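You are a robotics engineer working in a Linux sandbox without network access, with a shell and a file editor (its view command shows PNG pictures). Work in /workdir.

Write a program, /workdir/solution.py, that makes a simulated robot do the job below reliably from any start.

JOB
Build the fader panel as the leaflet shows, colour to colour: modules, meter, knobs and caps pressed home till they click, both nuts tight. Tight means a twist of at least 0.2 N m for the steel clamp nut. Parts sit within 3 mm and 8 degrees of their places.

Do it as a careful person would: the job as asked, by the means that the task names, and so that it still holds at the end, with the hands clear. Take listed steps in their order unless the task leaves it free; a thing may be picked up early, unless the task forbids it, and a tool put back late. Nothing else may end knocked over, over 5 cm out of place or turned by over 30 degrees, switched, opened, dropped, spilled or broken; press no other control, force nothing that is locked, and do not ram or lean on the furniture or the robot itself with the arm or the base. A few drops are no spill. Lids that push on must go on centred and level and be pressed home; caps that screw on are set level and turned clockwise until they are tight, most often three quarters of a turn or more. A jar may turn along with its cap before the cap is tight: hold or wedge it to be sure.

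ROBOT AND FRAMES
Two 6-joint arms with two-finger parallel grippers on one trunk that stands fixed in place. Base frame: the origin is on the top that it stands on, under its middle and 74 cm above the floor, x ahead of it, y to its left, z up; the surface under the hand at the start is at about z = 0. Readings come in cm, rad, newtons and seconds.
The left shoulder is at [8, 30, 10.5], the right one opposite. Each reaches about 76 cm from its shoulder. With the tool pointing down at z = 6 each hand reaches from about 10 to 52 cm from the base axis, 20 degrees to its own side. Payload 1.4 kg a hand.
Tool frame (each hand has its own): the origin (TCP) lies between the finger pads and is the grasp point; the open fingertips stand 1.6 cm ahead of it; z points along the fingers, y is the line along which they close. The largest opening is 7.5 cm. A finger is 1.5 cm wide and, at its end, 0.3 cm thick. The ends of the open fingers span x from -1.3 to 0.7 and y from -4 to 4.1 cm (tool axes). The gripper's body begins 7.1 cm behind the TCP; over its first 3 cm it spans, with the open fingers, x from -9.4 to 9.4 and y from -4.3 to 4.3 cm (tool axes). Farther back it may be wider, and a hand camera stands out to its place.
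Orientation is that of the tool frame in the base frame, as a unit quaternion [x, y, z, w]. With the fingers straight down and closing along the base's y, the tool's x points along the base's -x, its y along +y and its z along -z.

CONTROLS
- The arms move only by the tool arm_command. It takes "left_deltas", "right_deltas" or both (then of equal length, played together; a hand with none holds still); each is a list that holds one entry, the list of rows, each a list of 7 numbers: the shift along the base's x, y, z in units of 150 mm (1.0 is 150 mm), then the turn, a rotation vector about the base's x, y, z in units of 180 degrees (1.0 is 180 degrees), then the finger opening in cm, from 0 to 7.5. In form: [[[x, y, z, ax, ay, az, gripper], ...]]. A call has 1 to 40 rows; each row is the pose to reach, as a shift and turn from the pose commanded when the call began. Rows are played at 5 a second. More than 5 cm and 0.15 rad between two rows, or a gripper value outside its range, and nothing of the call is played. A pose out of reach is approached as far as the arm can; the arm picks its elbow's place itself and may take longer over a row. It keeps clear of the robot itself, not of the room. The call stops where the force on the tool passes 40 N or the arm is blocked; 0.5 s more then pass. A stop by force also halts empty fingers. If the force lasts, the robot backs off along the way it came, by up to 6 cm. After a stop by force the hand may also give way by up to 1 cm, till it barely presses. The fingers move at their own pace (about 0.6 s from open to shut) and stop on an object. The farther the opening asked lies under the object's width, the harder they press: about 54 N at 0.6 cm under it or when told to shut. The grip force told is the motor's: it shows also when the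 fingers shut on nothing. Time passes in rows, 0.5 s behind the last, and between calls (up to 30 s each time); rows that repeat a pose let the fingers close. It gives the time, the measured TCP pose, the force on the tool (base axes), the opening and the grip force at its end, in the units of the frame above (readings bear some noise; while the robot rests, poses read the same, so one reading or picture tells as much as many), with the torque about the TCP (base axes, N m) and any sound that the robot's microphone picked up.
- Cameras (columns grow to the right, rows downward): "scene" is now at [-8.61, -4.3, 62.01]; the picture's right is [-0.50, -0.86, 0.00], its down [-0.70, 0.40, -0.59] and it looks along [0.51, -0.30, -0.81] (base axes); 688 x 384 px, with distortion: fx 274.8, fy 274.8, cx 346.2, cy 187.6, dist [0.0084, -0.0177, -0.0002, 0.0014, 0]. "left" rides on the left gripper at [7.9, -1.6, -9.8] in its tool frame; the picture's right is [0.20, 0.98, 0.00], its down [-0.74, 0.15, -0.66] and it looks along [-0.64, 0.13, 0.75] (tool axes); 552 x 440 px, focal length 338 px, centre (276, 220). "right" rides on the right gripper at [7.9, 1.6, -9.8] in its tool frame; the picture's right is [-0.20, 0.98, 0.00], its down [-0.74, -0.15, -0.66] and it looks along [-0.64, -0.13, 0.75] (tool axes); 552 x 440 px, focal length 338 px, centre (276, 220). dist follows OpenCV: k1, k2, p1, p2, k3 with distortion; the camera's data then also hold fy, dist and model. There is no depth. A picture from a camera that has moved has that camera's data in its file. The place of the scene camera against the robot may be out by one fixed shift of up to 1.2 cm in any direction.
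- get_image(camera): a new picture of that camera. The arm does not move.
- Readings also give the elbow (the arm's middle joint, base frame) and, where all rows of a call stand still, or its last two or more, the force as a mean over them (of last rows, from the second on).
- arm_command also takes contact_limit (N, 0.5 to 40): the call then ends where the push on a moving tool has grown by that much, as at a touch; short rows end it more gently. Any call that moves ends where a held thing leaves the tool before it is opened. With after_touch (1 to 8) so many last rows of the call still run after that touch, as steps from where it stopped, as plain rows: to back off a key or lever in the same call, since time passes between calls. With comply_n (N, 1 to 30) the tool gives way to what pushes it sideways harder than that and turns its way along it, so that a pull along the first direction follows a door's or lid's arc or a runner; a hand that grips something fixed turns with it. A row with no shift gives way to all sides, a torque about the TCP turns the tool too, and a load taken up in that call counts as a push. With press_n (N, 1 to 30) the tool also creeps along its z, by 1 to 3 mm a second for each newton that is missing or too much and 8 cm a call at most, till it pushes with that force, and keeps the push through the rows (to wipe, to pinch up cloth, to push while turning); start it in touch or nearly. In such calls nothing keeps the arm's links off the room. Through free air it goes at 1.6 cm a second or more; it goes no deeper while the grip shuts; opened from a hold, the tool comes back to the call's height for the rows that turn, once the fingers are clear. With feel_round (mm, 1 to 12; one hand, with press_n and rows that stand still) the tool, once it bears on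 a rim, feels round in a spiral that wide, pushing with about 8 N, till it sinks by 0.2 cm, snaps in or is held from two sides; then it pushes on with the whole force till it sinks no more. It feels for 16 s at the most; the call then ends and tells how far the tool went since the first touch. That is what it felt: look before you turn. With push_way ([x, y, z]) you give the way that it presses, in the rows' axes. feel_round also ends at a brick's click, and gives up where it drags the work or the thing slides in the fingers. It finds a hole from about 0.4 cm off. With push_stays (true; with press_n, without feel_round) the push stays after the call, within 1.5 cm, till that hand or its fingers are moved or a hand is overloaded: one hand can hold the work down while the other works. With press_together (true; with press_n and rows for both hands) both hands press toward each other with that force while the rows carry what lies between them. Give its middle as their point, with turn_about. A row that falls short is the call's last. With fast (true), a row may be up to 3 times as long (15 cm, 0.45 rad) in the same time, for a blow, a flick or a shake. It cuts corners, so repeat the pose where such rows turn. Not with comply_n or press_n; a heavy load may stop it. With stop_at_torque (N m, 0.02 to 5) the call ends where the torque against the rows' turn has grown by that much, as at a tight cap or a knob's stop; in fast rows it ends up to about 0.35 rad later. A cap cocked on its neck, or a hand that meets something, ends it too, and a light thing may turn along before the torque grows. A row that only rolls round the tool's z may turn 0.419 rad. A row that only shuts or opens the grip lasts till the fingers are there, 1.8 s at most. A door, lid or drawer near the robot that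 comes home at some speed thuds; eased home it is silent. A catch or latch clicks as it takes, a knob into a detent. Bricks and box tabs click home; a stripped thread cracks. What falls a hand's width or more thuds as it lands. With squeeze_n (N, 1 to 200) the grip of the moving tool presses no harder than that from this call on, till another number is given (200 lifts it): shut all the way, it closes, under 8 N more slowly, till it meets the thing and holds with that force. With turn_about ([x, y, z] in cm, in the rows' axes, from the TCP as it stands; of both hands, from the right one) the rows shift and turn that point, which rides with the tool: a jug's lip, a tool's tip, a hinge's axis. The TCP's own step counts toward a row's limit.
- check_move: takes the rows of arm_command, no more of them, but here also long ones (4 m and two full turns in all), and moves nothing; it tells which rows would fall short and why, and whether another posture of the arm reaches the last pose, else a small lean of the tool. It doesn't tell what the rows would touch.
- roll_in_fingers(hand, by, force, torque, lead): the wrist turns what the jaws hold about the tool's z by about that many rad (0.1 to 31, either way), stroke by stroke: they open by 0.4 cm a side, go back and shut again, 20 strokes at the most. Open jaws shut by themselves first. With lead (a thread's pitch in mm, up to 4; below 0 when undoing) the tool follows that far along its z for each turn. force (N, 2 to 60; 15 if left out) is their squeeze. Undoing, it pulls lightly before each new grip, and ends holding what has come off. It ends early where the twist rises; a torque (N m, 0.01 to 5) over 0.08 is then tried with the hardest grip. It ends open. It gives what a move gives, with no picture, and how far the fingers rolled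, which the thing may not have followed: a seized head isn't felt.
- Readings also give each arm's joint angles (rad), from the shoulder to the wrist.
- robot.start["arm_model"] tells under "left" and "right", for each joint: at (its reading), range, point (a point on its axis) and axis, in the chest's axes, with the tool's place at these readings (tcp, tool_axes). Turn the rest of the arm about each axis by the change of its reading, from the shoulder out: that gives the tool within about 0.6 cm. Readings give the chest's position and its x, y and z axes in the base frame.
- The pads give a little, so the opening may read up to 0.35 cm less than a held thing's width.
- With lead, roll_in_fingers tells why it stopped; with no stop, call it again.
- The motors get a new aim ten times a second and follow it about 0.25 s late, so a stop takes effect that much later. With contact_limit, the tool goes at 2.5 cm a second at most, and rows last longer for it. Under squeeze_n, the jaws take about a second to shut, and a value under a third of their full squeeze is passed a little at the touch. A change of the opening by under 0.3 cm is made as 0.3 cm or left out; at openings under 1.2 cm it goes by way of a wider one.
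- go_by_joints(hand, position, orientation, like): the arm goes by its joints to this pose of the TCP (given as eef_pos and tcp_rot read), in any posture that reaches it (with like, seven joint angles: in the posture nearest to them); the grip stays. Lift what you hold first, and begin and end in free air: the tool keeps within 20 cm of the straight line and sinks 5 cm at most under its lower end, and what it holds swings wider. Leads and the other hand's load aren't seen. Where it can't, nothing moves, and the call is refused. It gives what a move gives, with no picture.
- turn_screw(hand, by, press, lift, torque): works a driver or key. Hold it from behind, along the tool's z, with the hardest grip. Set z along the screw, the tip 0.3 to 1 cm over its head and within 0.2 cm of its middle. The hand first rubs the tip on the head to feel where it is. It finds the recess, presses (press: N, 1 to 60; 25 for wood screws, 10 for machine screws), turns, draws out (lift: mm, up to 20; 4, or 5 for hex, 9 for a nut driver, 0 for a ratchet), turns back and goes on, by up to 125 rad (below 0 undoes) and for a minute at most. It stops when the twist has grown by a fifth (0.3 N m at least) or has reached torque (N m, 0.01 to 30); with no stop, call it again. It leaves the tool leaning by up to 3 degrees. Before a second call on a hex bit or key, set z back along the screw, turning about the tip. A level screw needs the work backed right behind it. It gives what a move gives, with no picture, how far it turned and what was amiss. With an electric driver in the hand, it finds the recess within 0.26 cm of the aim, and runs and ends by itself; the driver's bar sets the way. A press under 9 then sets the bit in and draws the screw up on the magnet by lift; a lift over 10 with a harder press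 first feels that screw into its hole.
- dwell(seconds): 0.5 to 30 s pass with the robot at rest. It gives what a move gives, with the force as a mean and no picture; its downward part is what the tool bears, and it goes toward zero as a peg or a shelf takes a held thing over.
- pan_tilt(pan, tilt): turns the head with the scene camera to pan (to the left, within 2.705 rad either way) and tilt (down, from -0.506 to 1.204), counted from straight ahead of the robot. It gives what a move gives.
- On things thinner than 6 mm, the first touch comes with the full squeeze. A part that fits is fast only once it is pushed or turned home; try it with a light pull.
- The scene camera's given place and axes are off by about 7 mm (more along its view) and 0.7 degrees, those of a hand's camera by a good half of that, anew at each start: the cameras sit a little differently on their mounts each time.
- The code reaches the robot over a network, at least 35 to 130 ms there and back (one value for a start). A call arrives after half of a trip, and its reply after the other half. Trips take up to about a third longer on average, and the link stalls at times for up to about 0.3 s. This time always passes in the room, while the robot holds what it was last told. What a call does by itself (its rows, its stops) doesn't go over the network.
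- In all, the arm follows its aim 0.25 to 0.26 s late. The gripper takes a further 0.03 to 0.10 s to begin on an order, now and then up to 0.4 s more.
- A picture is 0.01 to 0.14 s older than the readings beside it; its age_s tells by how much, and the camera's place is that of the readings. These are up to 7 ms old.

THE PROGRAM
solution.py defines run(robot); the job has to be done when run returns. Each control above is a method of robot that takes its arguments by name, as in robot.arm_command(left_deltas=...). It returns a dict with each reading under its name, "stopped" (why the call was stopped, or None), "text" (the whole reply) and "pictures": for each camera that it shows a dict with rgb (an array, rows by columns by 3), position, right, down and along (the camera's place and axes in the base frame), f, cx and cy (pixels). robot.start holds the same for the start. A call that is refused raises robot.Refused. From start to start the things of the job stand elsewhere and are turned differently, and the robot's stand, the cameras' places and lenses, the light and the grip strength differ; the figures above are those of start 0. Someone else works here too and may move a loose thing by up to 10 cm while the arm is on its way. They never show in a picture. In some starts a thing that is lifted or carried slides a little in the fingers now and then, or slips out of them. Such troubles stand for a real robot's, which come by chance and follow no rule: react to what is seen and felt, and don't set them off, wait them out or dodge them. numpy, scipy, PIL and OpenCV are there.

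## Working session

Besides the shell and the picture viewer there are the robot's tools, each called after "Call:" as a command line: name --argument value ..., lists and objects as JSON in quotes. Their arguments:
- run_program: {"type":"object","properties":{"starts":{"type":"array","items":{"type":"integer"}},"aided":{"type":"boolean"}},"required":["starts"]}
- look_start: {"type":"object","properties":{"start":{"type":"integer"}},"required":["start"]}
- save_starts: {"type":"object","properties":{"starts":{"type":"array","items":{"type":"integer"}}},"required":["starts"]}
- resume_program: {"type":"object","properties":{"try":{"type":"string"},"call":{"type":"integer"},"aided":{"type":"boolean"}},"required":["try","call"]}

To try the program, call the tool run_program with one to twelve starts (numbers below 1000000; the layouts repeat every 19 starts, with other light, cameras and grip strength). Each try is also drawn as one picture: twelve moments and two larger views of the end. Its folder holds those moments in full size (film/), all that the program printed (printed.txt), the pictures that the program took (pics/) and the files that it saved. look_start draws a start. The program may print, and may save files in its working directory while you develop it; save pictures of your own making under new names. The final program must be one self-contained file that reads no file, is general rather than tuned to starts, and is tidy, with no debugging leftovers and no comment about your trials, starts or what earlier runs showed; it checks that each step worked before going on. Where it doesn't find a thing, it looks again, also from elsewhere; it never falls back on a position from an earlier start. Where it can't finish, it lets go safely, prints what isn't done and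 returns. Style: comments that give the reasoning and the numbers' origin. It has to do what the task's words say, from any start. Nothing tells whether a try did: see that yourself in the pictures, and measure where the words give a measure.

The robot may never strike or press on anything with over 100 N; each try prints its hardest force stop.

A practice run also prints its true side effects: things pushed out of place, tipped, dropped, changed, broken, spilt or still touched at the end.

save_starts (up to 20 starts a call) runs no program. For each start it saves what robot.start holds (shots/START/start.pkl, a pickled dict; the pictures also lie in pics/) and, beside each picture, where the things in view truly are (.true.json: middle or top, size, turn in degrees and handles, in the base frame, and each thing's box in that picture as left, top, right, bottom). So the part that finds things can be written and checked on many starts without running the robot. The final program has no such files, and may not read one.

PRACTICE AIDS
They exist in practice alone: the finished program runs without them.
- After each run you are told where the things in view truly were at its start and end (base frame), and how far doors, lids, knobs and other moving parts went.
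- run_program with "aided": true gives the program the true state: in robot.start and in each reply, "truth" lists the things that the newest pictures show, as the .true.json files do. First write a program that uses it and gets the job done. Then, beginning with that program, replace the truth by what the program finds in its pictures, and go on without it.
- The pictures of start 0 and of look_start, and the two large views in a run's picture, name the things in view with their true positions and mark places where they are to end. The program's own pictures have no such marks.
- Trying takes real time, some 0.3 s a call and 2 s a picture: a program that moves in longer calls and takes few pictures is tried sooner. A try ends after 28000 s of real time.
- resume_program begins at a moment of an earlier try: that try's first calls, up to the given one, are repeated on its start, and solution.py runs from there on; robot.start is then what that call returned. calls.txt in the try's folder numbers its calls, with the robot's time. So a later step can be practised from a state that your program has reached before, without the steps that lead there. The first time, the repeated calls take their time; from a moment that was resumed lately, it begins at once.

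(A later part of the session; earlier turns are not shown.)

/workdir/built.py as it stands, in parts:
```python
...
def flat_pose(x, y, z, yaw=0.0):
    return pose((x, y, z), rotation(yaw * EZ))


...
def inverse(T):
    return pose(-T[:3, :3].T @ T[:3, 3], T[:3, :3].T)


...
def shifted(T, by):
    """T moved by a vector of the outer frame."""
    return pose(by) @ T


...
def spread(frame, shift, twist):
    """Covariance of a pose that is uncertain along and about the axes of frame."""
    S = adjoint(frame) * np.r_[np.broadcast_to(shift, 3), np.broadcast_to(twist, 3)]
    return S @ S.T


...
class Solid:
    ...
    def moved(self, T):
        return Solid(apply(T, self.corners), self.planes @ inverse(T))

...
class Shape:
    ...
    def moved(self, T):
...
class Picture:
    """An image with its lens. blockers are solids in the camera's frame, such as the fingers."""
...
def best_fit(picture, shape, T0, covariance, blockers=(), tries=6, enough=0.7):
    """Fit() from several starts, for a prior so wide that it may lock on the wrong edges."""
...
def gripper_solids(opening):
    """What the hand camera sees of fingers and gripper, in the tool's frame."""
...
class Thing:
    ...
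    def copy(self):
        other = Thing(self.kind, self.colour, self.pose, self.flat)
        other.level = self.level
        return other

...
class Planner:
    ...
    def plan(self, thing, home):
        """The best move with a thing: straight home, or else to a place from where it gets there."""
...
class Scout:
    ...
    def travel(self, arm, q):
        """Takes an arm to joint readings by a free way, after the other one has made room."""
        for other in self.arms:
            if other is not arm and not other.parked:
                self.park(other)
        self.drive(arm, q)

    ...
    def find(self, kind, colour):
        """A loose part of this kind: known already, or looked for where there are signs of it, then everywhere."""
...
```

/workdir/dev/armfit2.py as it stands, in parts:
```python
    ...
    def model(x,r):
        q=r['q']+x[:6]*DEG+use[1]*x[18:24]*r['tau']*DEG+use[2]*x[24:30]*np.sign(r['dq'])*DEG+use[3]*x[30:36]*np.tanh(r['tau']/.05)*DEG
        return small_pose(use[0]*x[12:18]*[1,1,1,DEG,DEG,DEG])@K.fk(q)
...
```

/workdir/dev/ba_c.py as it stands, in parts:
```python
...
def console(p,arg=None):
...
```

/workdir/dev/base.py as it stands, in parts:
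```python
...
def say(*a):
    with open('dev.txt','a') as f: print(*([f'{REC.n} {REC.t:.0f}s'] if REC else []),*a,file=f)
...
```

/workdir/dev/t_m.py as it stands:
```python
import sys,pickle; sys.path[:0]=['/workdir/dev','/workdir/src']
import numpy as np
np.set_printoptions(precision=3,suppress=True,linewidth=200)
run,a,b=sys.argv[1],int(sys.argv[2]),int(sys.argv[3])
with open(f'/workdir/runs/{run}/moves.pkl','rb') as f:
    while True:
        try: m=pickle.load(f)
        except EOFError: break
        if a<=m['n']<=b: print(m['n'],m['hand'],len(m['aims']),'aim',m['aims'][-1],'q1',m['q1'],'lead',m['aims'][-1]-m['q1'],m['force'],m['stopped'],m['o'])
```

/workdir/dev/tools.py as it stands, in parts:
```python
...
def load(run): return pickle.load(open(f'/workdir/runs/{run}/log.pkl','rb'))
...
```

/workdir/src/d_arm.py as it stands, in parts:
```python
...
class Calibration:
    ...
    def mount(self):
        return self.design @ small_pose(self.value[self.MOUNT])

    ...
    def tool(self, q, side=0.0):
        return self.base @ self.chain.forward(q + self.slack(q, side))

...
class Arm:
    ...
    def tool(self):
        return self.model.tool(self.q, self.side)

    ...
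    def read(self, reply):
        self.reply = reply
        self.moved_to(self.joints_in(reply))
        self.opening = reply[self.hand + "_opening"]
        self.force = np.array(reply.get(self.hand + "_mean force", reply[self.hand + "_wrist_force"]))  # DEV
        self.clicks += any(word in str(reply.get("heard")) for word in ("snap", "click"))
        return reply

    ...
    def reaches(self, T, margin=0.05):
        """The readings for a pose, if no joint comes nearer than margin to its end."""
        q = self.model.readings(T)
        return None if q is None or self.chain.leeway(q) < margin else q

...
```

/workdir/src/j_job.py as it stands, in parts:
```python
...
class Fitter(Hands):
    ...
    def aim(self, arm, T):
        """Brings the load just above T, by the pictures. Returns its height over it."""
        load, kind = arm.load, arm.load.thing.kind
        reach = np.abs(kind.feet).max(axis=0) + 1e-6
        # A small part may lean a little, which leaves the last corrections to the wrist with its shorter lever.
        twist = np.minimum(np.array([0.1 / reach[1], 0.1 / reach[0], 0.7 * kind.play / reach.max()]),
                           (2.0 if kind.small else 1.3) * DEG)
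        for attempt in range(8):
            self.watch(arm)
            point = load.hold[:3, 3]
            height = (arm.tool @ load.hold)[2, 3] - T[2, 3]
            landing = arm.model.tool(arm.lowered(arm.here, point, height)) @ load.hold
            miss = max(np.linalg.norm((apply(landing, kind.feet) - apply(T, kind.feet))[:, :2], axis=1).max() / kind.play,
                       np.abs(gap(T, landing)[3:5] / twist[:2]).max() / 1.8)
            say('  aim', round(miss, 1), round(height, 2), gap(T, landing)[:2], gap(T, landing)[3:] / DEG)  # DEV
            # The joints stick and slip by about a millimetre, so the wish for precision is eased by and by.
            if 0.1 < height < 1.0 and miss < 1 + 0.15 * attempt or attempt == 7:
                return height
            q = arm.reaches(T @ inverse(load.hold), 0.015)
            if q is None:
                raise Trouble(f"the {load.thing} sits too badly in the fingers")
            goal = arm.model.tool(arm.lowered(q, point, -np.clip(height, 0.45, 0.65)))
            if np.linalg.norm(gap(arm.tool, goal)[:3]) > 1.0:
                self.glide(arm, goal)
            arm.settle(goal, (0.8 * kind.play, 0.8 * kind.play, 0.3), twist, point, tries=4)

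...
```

Call:
resume_program --try "029_start8" --call 238

```text
start 8: the program ran to its end; ended at 327 s after 36 calls; force stops 0; side effects: none; picture: runs/030_start8/film.png
truly, at the start (base frame, cm): module clamp bar middle [46.5, -3.5, 2.3], turned -90.0 degrees; red channel module middle [29.5, -26.5, 3.1], turned -90.0 degrees; red fader cap middle [3.0, 11.0, 0.7], turned 0.0 degrees; red square keycap middle [38.6, 39.6, 0.6], turned -26.0 degrees; yellow channel module middle [29.5, -34.5, 3.1], turned -90.0 degrees; yellow gain knob middle [40.2, 34.8, 0.9], turned 9.0 degrees; yellow fader cap middle [32.1, -39.8, 1.7], turned 171.0 degrees; yellow square keycap middle [40.3, -45.3, 1.6], turned 94.0 degrees; blue channel module middle [29.5, 21.5, 3.1], turned -90.0 degrees; blue fader cap middle [47.7, -44.3, 1.7], turned 1.0 degrees; blue square keycap middle [33.1, 29.1, 1.6], turned -180.0 degrees; green channel module middle [29.5, 13.5, 3.1], turned -90.0 degrees; green gain knob middle [46.6, 29.5, 1.9], turned -94.0 degrees; green fader cap middle [37.0, -44.5, 1.7], turned -9.0 degrees; green square keycap middle [15.8, 13.5, 0.6], turned 73.0 degrees; needle meter middle [45.5, -25.3, 2.8], turned 81.0 degrees
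truly, at the end (base frame, cm): module clamp bar middle [46.5, -3.5, 2.3], turned -90.0 degrees; red channel module middle [30.0, 2.8, 4.1], turned -90.0 degrees; red gain knob middle [15.0, -42.4, 0.8], turned -164.0 degrees; red fader cap middle [3.0, 11.0, 0.7], turned 0.0 degrees; red square keycap middle [38.6, 39.6, 0.6], turned -26.0 degrees; yellow channel module middle [30.0, -1.4, 4.1], turned -90.0 degrees; yellow gain knob middle [40.2, 34.8, 0.9], turned 9.0 degrees; yellow fader cap middle [32.1, -39.8, 1.7], turned 171.0 degrees; yellow square keycap middle [40.3, -45.3, 1.6], turned 94.0 degrees; blue channel module middle [30.0, -5.6, 4.1], turned -90.0 degrees; blue fader cap middle [47.7, -44.3, 1.7], turned 1.0 degrees; blue square keycap middle [33.1, 29.1, 1.6], turned -180.0 degrees; green channel module middle [30.0, -9.8, 4.1], turned -90.0 degrees; green gain knob middle [46.6, 29.5, 1.9], turned -94.0 degrees; green fader cap middle [37.0, -44.5, 1.7], turned -9.0 degrees; green square keycap middle [15.8, 13.5, 0.6], turned 73.0 degrees
UNDONE ['clamp bar', 'nut', 'nut', 'red knob', 'yellow knob', 'blue knob', 'green knob', 'red fader cap', 'yellow fader cap', 'blue fader cap', 'green fader cap', 'red keycap', 'yellow keycap', 'blue keycap', 'green keycap', 'tightening the nuts']
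```

```bash
cd /workdir; cat runs/030_start8/dev.txt | cut -c1-200; python dev/t_m.py 030_start8 238 300
```

```text
247 304s 0 0 0.029 299.4 0.78 [-0.69 -0.6  -1.09] [-1.32  1.49 -0.1 ] given [0. 0. 0.] [0. 0. 0.]
247 304s 0 1 0.032 299.4 0.79 [-0.79 -0.67 -1.09] [-1.39  1.7  -0.12] given [-0.05 -0.05 -0.11] [-0.29  0.39  0.02]
247 304s 0 2 0.036 299.4 0.79 [-0.82 -0.7  -1.05] [-1.42  1.71 -0.08] given [-0.09 -0.09 -0.15] [-0.46  0.63  0.03]
247 304s 0 3 0.029 299.4 0.79 [-0.8  -0.68 -0.96] [-1.3   1.53 -0.07] given [-0.14 -0.11 -0.25] [-0.67  0.89  0.06]
247 304s 0.5 0 0.047 302.3 0.79 [-0.23 -0.29 -0.06] [-0.18 -0.22 -0.09] given [-0.02 -0.03  0.17] [ 0.2  -0.27  0.07]
256 311s 1 0 0.018 306.3 0.5 [ 1.01 -3.25  1.72] [ 3.08 -3.27 -0.12] given [0. 0. 0.] [0. 0. 0.]
256 311s 1 1 0.021 306.3 0.5 [ 1.11 -3.15  1.72] [ 3.38 -3.63 -0.13] given [0.11 0.12 0.05] [ 0.5  -0.51 -0.  ]
256 311s 1 2 0.048 306.3 0.5 [ 1.13 -3.13  1.67] [ 3.4  -3.7  -0.14] given [0.18 0.16 0.02] [ 0.71 -0.69  0.01]
256 311s 1 3 0.018 306.3 0.83 [1.11 1.03 1.34] [ 3.4  -3.27 -0.08] given [ 0.2   0.19 -0.02] [ 0.78 -0.77  0.01]
256 311s 1.5 0 0.026 309.2 0.85 [-0.09 -0.08 -0.  ] [ 0.18  0.02 -0.12] given [ 0.15  0.16 -0.17] [ 0.61 -0.64  0.01]
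265 320s 2 0 0.042 315.2 0.69 [-0.57 -0.27 -0.75] [-0.44  0.43  0.13] given [0. 0. 0.] [0. 0. 0.]
265 320s 2 1 0.035 315.2 0.67 [-0.37 -0.35 -0.59] [-0.77  0.63  0.26] given [ 0.04  0.05 -0.1 ] [ 0.12 -0.16 -0.01]
265 320s 2 2 0.038 315.2 0.67 [-0.21 -0.24 -0.31] [-0.36  0.07  0.27] given [0.09 0.07 0.14] [ 0.52 -0.7  -0.  ]
265 320s 2 3 0.031 315.2 0.67 [-0.09 -0.14  0.06] [ 0.04 -0.49  0.28] given [0.09 0.08 0.39] [ 0.88 -1.17 -0.01]
265 320s 2.5 0 0.016 318.0 0.66 [-0.34 -0.24 -0.06] [-0.53  0.2   0.36] given [0.14 0.1  0.73] [ 1.29 -1.74 -0.03]
274 327s 3 0 0.035 322.8 0.71 [0.22 0.   0.28] [ 0.38 -0.94  0.08] given [0. 0. 0.] [0. 0. 0.]
274 327s 3 1 0.028 322.8 0.74 [ 0.15 -0.03  0.51] [ 0.44 -1.04  0.06] given [-0.08 -0.07  0.08] [-0.15  0.2   0.01]
274 327s 3 2 0.031 322.8 0.75 [ 0.11 -0.05  0.68] [ 0.55 -1.22  0.03] given [-0.16 -0.13  0.08] [-0.32  0.44  0.  ]
274 327s 3 3 0.035 322.8 0.75 [ 0.1  -0.06  0.8 ] [ 0.66 -1.36  0.03] given [-0.1  -0.1   0.02] [-0.27  0.36  0.  ]
274 327s 3.5 0 0.043 325.7 0.79 [-0.27 -0.23 -0.06] [ 0.07 -0.22  0.08] given [-0.16 -0.11  0.21] [ 0.01 -0.    0.01]
274 327s UNDONE ['clamp bar', 'nut', 'nut', 'red knob', 'yellow knob', 'blue knob', 'green knob', 'red fader cap', 'yellow fader cap', 'blue fader cap', 'green fader cap', 'red keycap', 'yellow keycap
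238 right 6 aim [ 0.653  0.891  0.702  1.362  1.464 -0.974] q1 [ 0.648  0.913  0.702  1.361  1.47  -0.969] lead [ 0.005 -0.022 -0.     0.001 -0.006 -0.005] [5.  4.3 1.7] None {}
247 right 6 aim [ 0.786  0.54   1.109  1.294  1.511 -0.807] q1 [ 0.778  0.562  1.101  1.328  1.501 -0.817] lead [ 0.008 -0.022  0.008 -0.034  0.01   0.01 ] [3.8 2.9 1.6] None {}
256 right 6 aim [ 0.632  0.926  0.694  1.339  1.455 -0.983] q1 [ 0.634  0.96   0.696  1.363  1.463 -0.977] lead [-0.002 -0.034 -0.002 -0.024 -0.008 -0.006] [6.5 3.9 0.1] None {}
265 right 7 aim [ 0.651  0.887  0.702  1.355  1.482 -0.953] q1 [ 0.649  0.927  0.682  1.363  1.475 -0.962] lead [ 0.002 -0.04   0.02  -0.008  0.007  0.009] [4.9 3.2 2.2] None {}
```

```bash
cd /workdir; cat > dev/x_ring.py <<'E'
from j_job import *
from base import say
def course(job,arm,tag,n):
    B=job.bench; P=[]
    for k in range(n):
        arm.model.drift=np.eye(4)
        d=job.robot.get_image(camera=arm.hand)['pictures'][arm.hand]
        P.append((d,time.process_time()))
        time.sleep(0.1)
    q0=arm.q.copy(); cam=arm.tool@arm.model.mount
    arm.read(job.robot.dwell(seconds=0.5)); t=arm.reply['time_s']
    g0=None
    for k,(d,_) in enumerate(P):
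        p=Picture(d,arm.hand); p.camera=cam; back=inverse(arm.model.mount)
        p.blockers=[s.moved(back) for s in gripper_solids(arm.opening)]
        g0=p.given if g0 is None else g0
        fit=best_fit(p,B.built,inverse(p.camera)@B.console,spread(inverse(arm.model.mount),.8,1.5*DEG),tries=4)
        e=gap(p.camera@back,B.console@inverse(arm.model.mount@fit.T)); gg=gap(g0@back,p.given@back)
        say(tag,k,round(fit.support,2),e[:3],e[3:]/DEG,'given',gg[:3],gg[3:]/DEG)
    say('end',t,(arm.q-q0)*1000)
def experiment(job):
    B=job.bench; arm=job.arms[1]
    thing=job.find(BAR,None); home=B.console@flat_pose(STUD_X,0,BAR.seat)
    move=job.planner.plan(thing,home)
    q=arm.reaches(shifted(move.pick,-3*move.down),0.03); arm.grip=move.opening
    goals=[q,np.array([0.777,0.563,1.1,1.309,1.504,-0.817])]
    for i,g in enumerate(goals):
        job.travel(arm,g); say('t0',arm.reply['time_s'])
        course(job,arm,i,14)
    job.withdraw=lambda:None
E
python - <<'E'
import pickle,numpy as np
np.set_printoptions(precision=3,suppress=True,linewidth=200)
f=open('/workdir/runs/030_start8/moves.pkl','rb')
for i in range(2):
    m=pickle.load(f); print(m['q0'],m['t1']-m['t0']); print(m['aims'])
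E
```

```text
[0.492 0.01  1.911 1.121 1.553 0.457] 299.4
[[ 0.486 -0.019  1.785  1.254  1.552  0.446]
 [ 0.486 -0.019  1.785  1.254  1.552  0.446]
 [ 0.653  1.047  0.323  1.5    1.464 -0.974]
 [ 0.653  1.047  0.323  1.5    1.464 -0.974]
 [ 0.653  0.925  0.577  1.453  1.464 -0.974]
 [ 0.653  0.891  0.702  1.362  1.464 -0.974]]
[ 0.648  0.902  0.719  1.36   1.47  -0.969] 2.400000000000034
[[ 0.649  1.008  0.406  1.5    1.47  -0.967]
 [ 0.649  1.008  0.406  1.5    1.47  -0.967]
 [ 0.785  0.573  0.935  1.435  1.511 -0.807]
 [ 0.785  0.573  0.935  1.435  1.511 -0.807]
 [ 0.785  0.553  1.028  1.362  1.511 -0.807]
 [ 0.786  0.54   1.109  1.294  1.511 -0.807]]
```

Call:
resume_program --try "029_start8" --call 238

```text
start 8: the program ran to its end; ended at 308 s after 32 calls; force stops 0; side effects: none; picture: runs/031_start8/film.png
truly, at the start (base frame, cm): module clamp bar middle [46.5, -3.5, 2.3], turned -90.0 degrees; red channel module middle [29.5, -26.5, 3.1], turned -90.0 degrees; red fader cap middle [3.0, 11.0, 0.7], turned 0.0 degrees; red square keycap middle [38.6, 39.6, 0.6], turned -26.0 degrees; yellow channel module middle [29.5, -34.5, 3.1], turned -90.0 degrees; yellow gain knob middle [40.2, 34.8, 0.9], turned 9.0 degrees; yellow fader cap middle [32.1, -39.8, 1.7], turned 171.0 degrees; yellow square keycap middle [40.3, -45.3, 1.6], turned 94.0 degrees; blue channel module middle [29.5, 21.5, 3.1], turned -90.0 degrees; blue fader cap middle [47.7, -44.3, 1.7], turned 1.0 degrees; blue square keycap middle [33.1, 29.1, 1.6], turned -180.0 degrees; green channel module middle [29.5, 13.5, 3.1], turned -90.0 degrees; green gain knob middle [46.6, 29.5, 1.9], turned -94.0 degrees; green fader cap middle [37.0, -44.5, 1.7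], turned -9.0 degrees; green square keycap middle [15.8, 13.5, 0.6], turned 73.0 degrees; needle meter middle [45.5, -25.3, 2.8], turned 81.0 degrees
truly, at the end (base frame, cm): module clamp bar middle [46.5, -3.5, 2.3], turned -90.0 degrees; red channel module middle [30.0, 2.8, 4.1], turned -90.0 degrees; red gain knob middle [15.0, -42.4, 0.8], turned -164.0 degrees; red fader cap middle [3.0, 11.0, 0.7], turned 0.0 degrees; red square keycap middle [38.6, 39.6, 0.6], turned -26.0 degrees; yellow channel module middle [30.0, -1.4, 4.1], turned -90.0 degrees; yellow gain knob middle [40.2, 34.8, 0.9], turned 9.0 degrees; blue channel module middle [30.0, -5.6, 4.1], turned -90.0 degrees; blue square keycap middle [33.1, 29.1, 1.6], turned -180.0 degrees; green channel module middle [30.0, -9.8, 4.1], turned -90.0 degrees; green gain knob middle [46.6, 29.5, 1.9], turned -94.0 degrees; green fader cap middle [37.0, -44.5, 1.7], turned -9.0 degrees; green square keycap middle [15.8, 13.5, 0.6], turned 73.0 degrees; needle meter middle [28.0, -16.8, 4.3], turned -90.0 degrees; steel clamp nut middle [46.6, 34.5, 0.9], turned 87.0 degrees; blue parts board middle [34.5, -6.5, 0.9], turned -90.0 degrees
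UNDONE ['clamp bar', 'nut', 'nut', 'red knob', 'yellow knob', 'blue knob', 'green knob', 'red fader cap', 'yellow fader cap', 'blue fader cap', 'green fader cap', 'red keycap', 'yellow keycap', 'blue keycap', 'green keycap', 'tightening the nuts']
```

```bash
cd /workdir; cat runs/031_start8/dev.txt | cut -c1-200; tail -42 runs/031_start8/calls.txt | tr '\n' ';' | sed 's/get_image//g'
```

```text
239 299s t0 299.4
254 303s 0 0 0.78 [-0.68 -0.61 -1.13] [-1.38  1.53 -0.03] given [0. 0. 0.] [0. 0. 0.]
254 303s 0 1 0.75 [-0.82 -0.76 -1.11] [-1.74  1.85 -0.08] given [-0.38 -0.3  -0.59] [-0.98  1.29 -0.01]
254 303s 0 2 0.78 [-0.72 -0.64 -0.77] [-1.19  1.27 -0.02] given [-0.27 -0.22 -0.34] [-0.64  0.87 -0.01]
254 303s 0 3 0.8 [-0.63 -0.59 -0.11] [-0.69  0.51 -0.11] given [-0.22 -0.18  0.15] [-0.24  0.35 -0.  ]
254 303s 0 4 0.8 [-0.61 -0.57 -0.03] [-0.64  0.45 -0.01] given [-0.21 -0.18  0.17] [-0.21  0.32  0.  ]
254 303s 0 5 0.79 [-0.6  -0.58 -0.01] [-0.75  0.51 -0.04] given [-0.21 -0.18  0.17] [-0.22  0.31  0.  ]
254 303s 0 6 0.8 [-0.62 -0.55 -0.05] [-0.57  0.47 -0.  ] given [-0.21 -0.18  0.17] [-0.21  0.31  0.  ]
254 303s 0 7 0.8 [-0.62 -0.56 -0.04] [-0.57  0.44 -0.01] given [-0.21 -0.18  0.17] [-0.21  0.31  0.01]
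254 303s 0 8 0.79 [-0.62 -0.55 -0.05] [-0.55  0.46 -0.01] given [-0.21 -0.18  0.17] [-0.21  0.31  0.01]
254 303s 0 9 0.79 [-0.62 -0.55 -0.05] [-0.53  0.43 -0.02] given [-0.21 -0.18  0.17] [-0.21  0.31  0.01]
254 303s 0 10 0.79 [-0.62 -0.55 -0.05] [-0.53  0.44 -0.02] given [-0.22 -0.18  0.17] [-0.21  0.31  0.01]
254 303s 0 11 0.8 [-0.62 -0.55 -0.04] [-0.54  0.46 -0.01] given [-0.22 -0.18  0.17] [-0.21  0.31  0.01]
254 303s 0 12 0.8 [-0.62 -0.56 -0.03] [-0.59  0.45 -0.  ] given [-0.22 -0.18  0.17] [-0.21  0.31  0.01]
254 303s 0 13 0.8 [-0.62 -0.55 -0.04] [-0.56  0.48 -0.  ] given [-0.22 -0.18  0.17] [-0.21  0.31  0.01]
254 303s end 302.7 [ 0. -5.  7. 13.  0.  0.]
255 305s t0 305.1
270 308s 1 0 0.87 [0.76 0.82 1.26] [ 1.21 -1.05  0.06] given [0. 0. 0.] [0. 0. 0.]
270 308s 1 1 0.85 [1.02 1.01 0.71] [ 1.35 -1.61 -0.36] given [ 0.15  0.11 -0.75] [-0.48  0.32 -0.27]
270 308s 1 2 0.84 [1.16 1.09 0.45] [ 1.79 -2.   -0.51] given [ 0.18  0.15 -1.07] [-0.71  0.47 -0.38]
270 308s 1 3 0.84 [1.22 1.15 0.87] [ 2.61 -2.96 -0.57] given [ 0.22  0.15 -0.64] [-0.24 -0.05 -0.42]
270 308s 1 4 0.84 [1.28 1.2  1.07] [ 3.09 -3.43 -0.54] given [ 0.41  0.35 -0.23] [ 0.59 -0.89 -0.44]
270 308s 1 5 0.83 [1.13 1.06 0.68] [ 2.68 -3.   -0.57] given [ 0.47  0.41 -0.18] [ 0.8  -1.05 -0.46]
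270 308s 1 6 0.85 [1.09 1.02 0.61] [ 2.56 -2.91 -0.59] given [0.65 0.57 0.12] [ 1.28 -1.51 -0.48]
270 308s 1 7 0.84 [0.88 0.83 0.29] [ 2.   -2.38 -0.63] given [0.64 0.57 0.12] [ 1.27 -1.5  -0.48]
270 308s 1 8 0.84 [ 0.63  0.61 -0.14] [ 1.24 -1.62 -0.59] given [0.63 0.55 0.09] [ 1.21 -1.45 -0.48]
270 308s 1 9 0.85 [ 0.5   0.47 -0.36] [ 0.92 -1.25 -0.61] given [ 0.53  0.49 -0.09] [ 0.97 -1.22 -0.47]
270 308s 1 10 0.85 [ 0.49  0.47 -0.36] [ 0.92 -1.26 -0.62] given [ 0.52  0.49 -0.09] [ 0.97 -1.22 -0.47]
270 308s 1 11 0.85 [ 0.49  0.47 -0.36] [ 0.93 -1.25 -0.61] given [ 0.52  0.49 -0.09] [ 0.97 -1.22 -0.47]
270 308s 1 12 0.85 [ 0.5   0.47 -0.36] [ 0.92 -1.23 -0.61] given [ 0.52  0.49 -0.09] [ 0.97 -1.22 -0.47]
270 308s 1 13 0.85 [ 0.49  0.47 -0.36] [ 0.92 -1.25 -0.61] given [ 0.52  0.49 -0.09] [ 0.97 -1.21 -0.47]
270 308s end 308.3 [  0.   7.   4. -36.   5.  11.]
270 308s UNDONE ['clamp bar', 'nut', 'nut', 'red knob', 'yellow knob', 'blue knob', 'green knob', 'red fader cap', 'yellow fader cap', 'blue fader cap', 'green fader cap', 'red keycap', 'yellow keycap
229 289.7 s arm_command;230 289.8 s ;231 290.6 s arm_command;232 291.4 s arm_command;233 292.1 s arm_command;234 292.2 s ;235 293.0 s go_by_joints;236 294.0 s arm_command;237 295.3 s arm_command;238 295.4 s ;239 299.4 s arm_command;240 299.5 s ;241 299.6 s ;242 299.8 s ;243 299.9 s ;244 300.1 s ;245 300.3 s ;246 300.4 s ;247 300.6 s ;248 300.7 s ;249 300.9 s ;250 301.1 s ;251 301.2 s ;252 301.4 s ;253 301.5 s ;254 302.7 s dwell;255 305.1 s arm_command;256 305.1 s ;257 305.3 s ;258 305.5 s ;259 305.6 s ;260 305.8 s ;261 305.9 s ;262 306.1 s ;263 306.2 s ;264 306.4 s ;265 306.6 s ;266 306.7 s ;267 306.9 s ;268 307.0 s ;269 307.2 s ;270 308.3 s dwell;
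```

```bash
cd /workdir; ls; wc -l src/*
```

```text
built.py
dev
pics
runs
shots
solution.py
src
start0
view
     11 src/HEAD.txt
      0 src/__pycache__
    107 src/a_geometry.py
    384 src/b_vision.py
    222 src/c_models.py
    375 src/d_arm.py
    166 src/e_space.py
    428 src/f_find.py
    230 src/g_grasp.py
    348 src/h_look.py
    118 src/i_hands.py
    338 src/j_job.py
   2727 total
left arm: J1,J6 sign -1 (heading=-q1); right arm +1: use chain.sign
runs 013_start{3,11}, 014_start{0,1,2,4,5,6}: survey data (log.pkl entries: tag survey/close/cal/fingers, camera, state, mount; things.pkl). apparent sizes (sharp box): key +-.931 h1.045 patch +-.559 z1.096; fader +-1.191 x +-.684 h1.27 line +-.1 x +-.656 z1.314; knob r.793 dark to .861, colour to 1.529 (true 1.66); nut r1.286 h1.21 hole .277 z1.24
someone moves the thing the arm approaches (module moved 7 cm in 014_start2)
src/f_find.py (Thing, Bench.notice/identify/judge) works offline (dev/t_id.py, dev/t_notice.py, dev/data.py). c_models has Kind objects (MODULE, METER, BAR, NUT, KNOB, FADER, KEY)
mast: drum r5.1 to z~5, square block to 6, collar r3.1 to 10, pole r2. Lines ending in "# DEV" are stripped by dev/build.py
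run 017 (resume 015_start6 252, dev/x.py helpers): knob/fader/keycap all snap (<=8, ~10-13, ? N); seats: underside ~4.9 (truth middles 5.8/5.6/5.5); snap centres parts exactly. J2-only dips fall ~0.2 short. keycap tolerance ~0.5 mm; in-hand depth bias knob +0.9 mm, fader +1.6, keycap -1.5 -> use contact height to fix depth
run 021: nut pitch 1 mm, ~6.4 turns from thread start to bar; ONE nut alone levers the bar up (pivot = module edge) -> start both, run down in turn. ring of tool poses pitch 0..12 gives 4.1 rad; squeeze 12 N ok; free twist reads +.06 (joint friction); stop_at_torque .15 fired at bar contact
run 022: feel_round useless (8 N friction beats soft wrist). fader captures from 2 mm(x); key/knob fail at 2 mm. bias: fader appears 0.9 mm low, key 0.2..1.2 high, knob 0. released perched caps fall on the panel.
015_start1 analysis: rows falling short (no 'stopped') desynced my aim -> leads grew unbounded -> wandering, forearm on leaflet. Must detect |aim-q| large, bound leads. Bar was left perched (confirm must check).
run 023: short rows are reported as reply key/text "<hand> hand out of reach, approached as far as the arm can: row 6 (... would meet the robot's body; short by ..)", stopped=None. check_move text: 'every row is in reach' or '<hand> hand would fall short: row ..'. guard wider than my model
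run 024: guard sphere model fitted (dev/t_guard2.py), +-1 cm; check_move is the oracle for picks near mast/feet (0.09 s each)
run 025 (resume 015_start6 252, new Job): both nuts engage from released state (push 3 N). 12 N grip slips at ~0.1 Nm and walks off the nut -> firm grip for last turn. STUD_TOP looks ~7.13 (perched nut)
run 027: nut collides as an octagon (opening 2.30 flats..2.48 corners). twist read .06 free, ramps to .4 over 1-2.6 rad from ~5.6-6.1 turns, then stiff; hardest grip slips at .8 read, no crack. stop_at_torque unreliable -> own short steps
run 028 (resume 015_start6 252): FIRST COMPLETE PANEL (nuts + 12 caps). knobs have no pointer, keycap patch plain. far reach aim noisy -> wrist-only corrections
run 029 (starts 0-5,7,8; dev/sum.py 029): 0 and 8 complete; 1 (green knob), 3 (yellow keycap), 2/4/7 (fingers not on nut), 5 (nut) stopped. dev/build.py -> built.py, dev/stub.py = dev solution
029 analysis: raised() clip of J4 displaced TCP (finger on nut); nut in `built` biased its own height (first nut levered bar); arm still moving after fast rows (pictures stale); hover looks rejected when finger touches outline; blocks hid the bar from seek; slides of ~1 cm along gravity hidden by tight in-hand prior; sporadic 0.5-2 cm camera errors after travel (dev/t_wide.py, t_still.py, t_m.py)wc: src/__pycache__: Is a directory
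```

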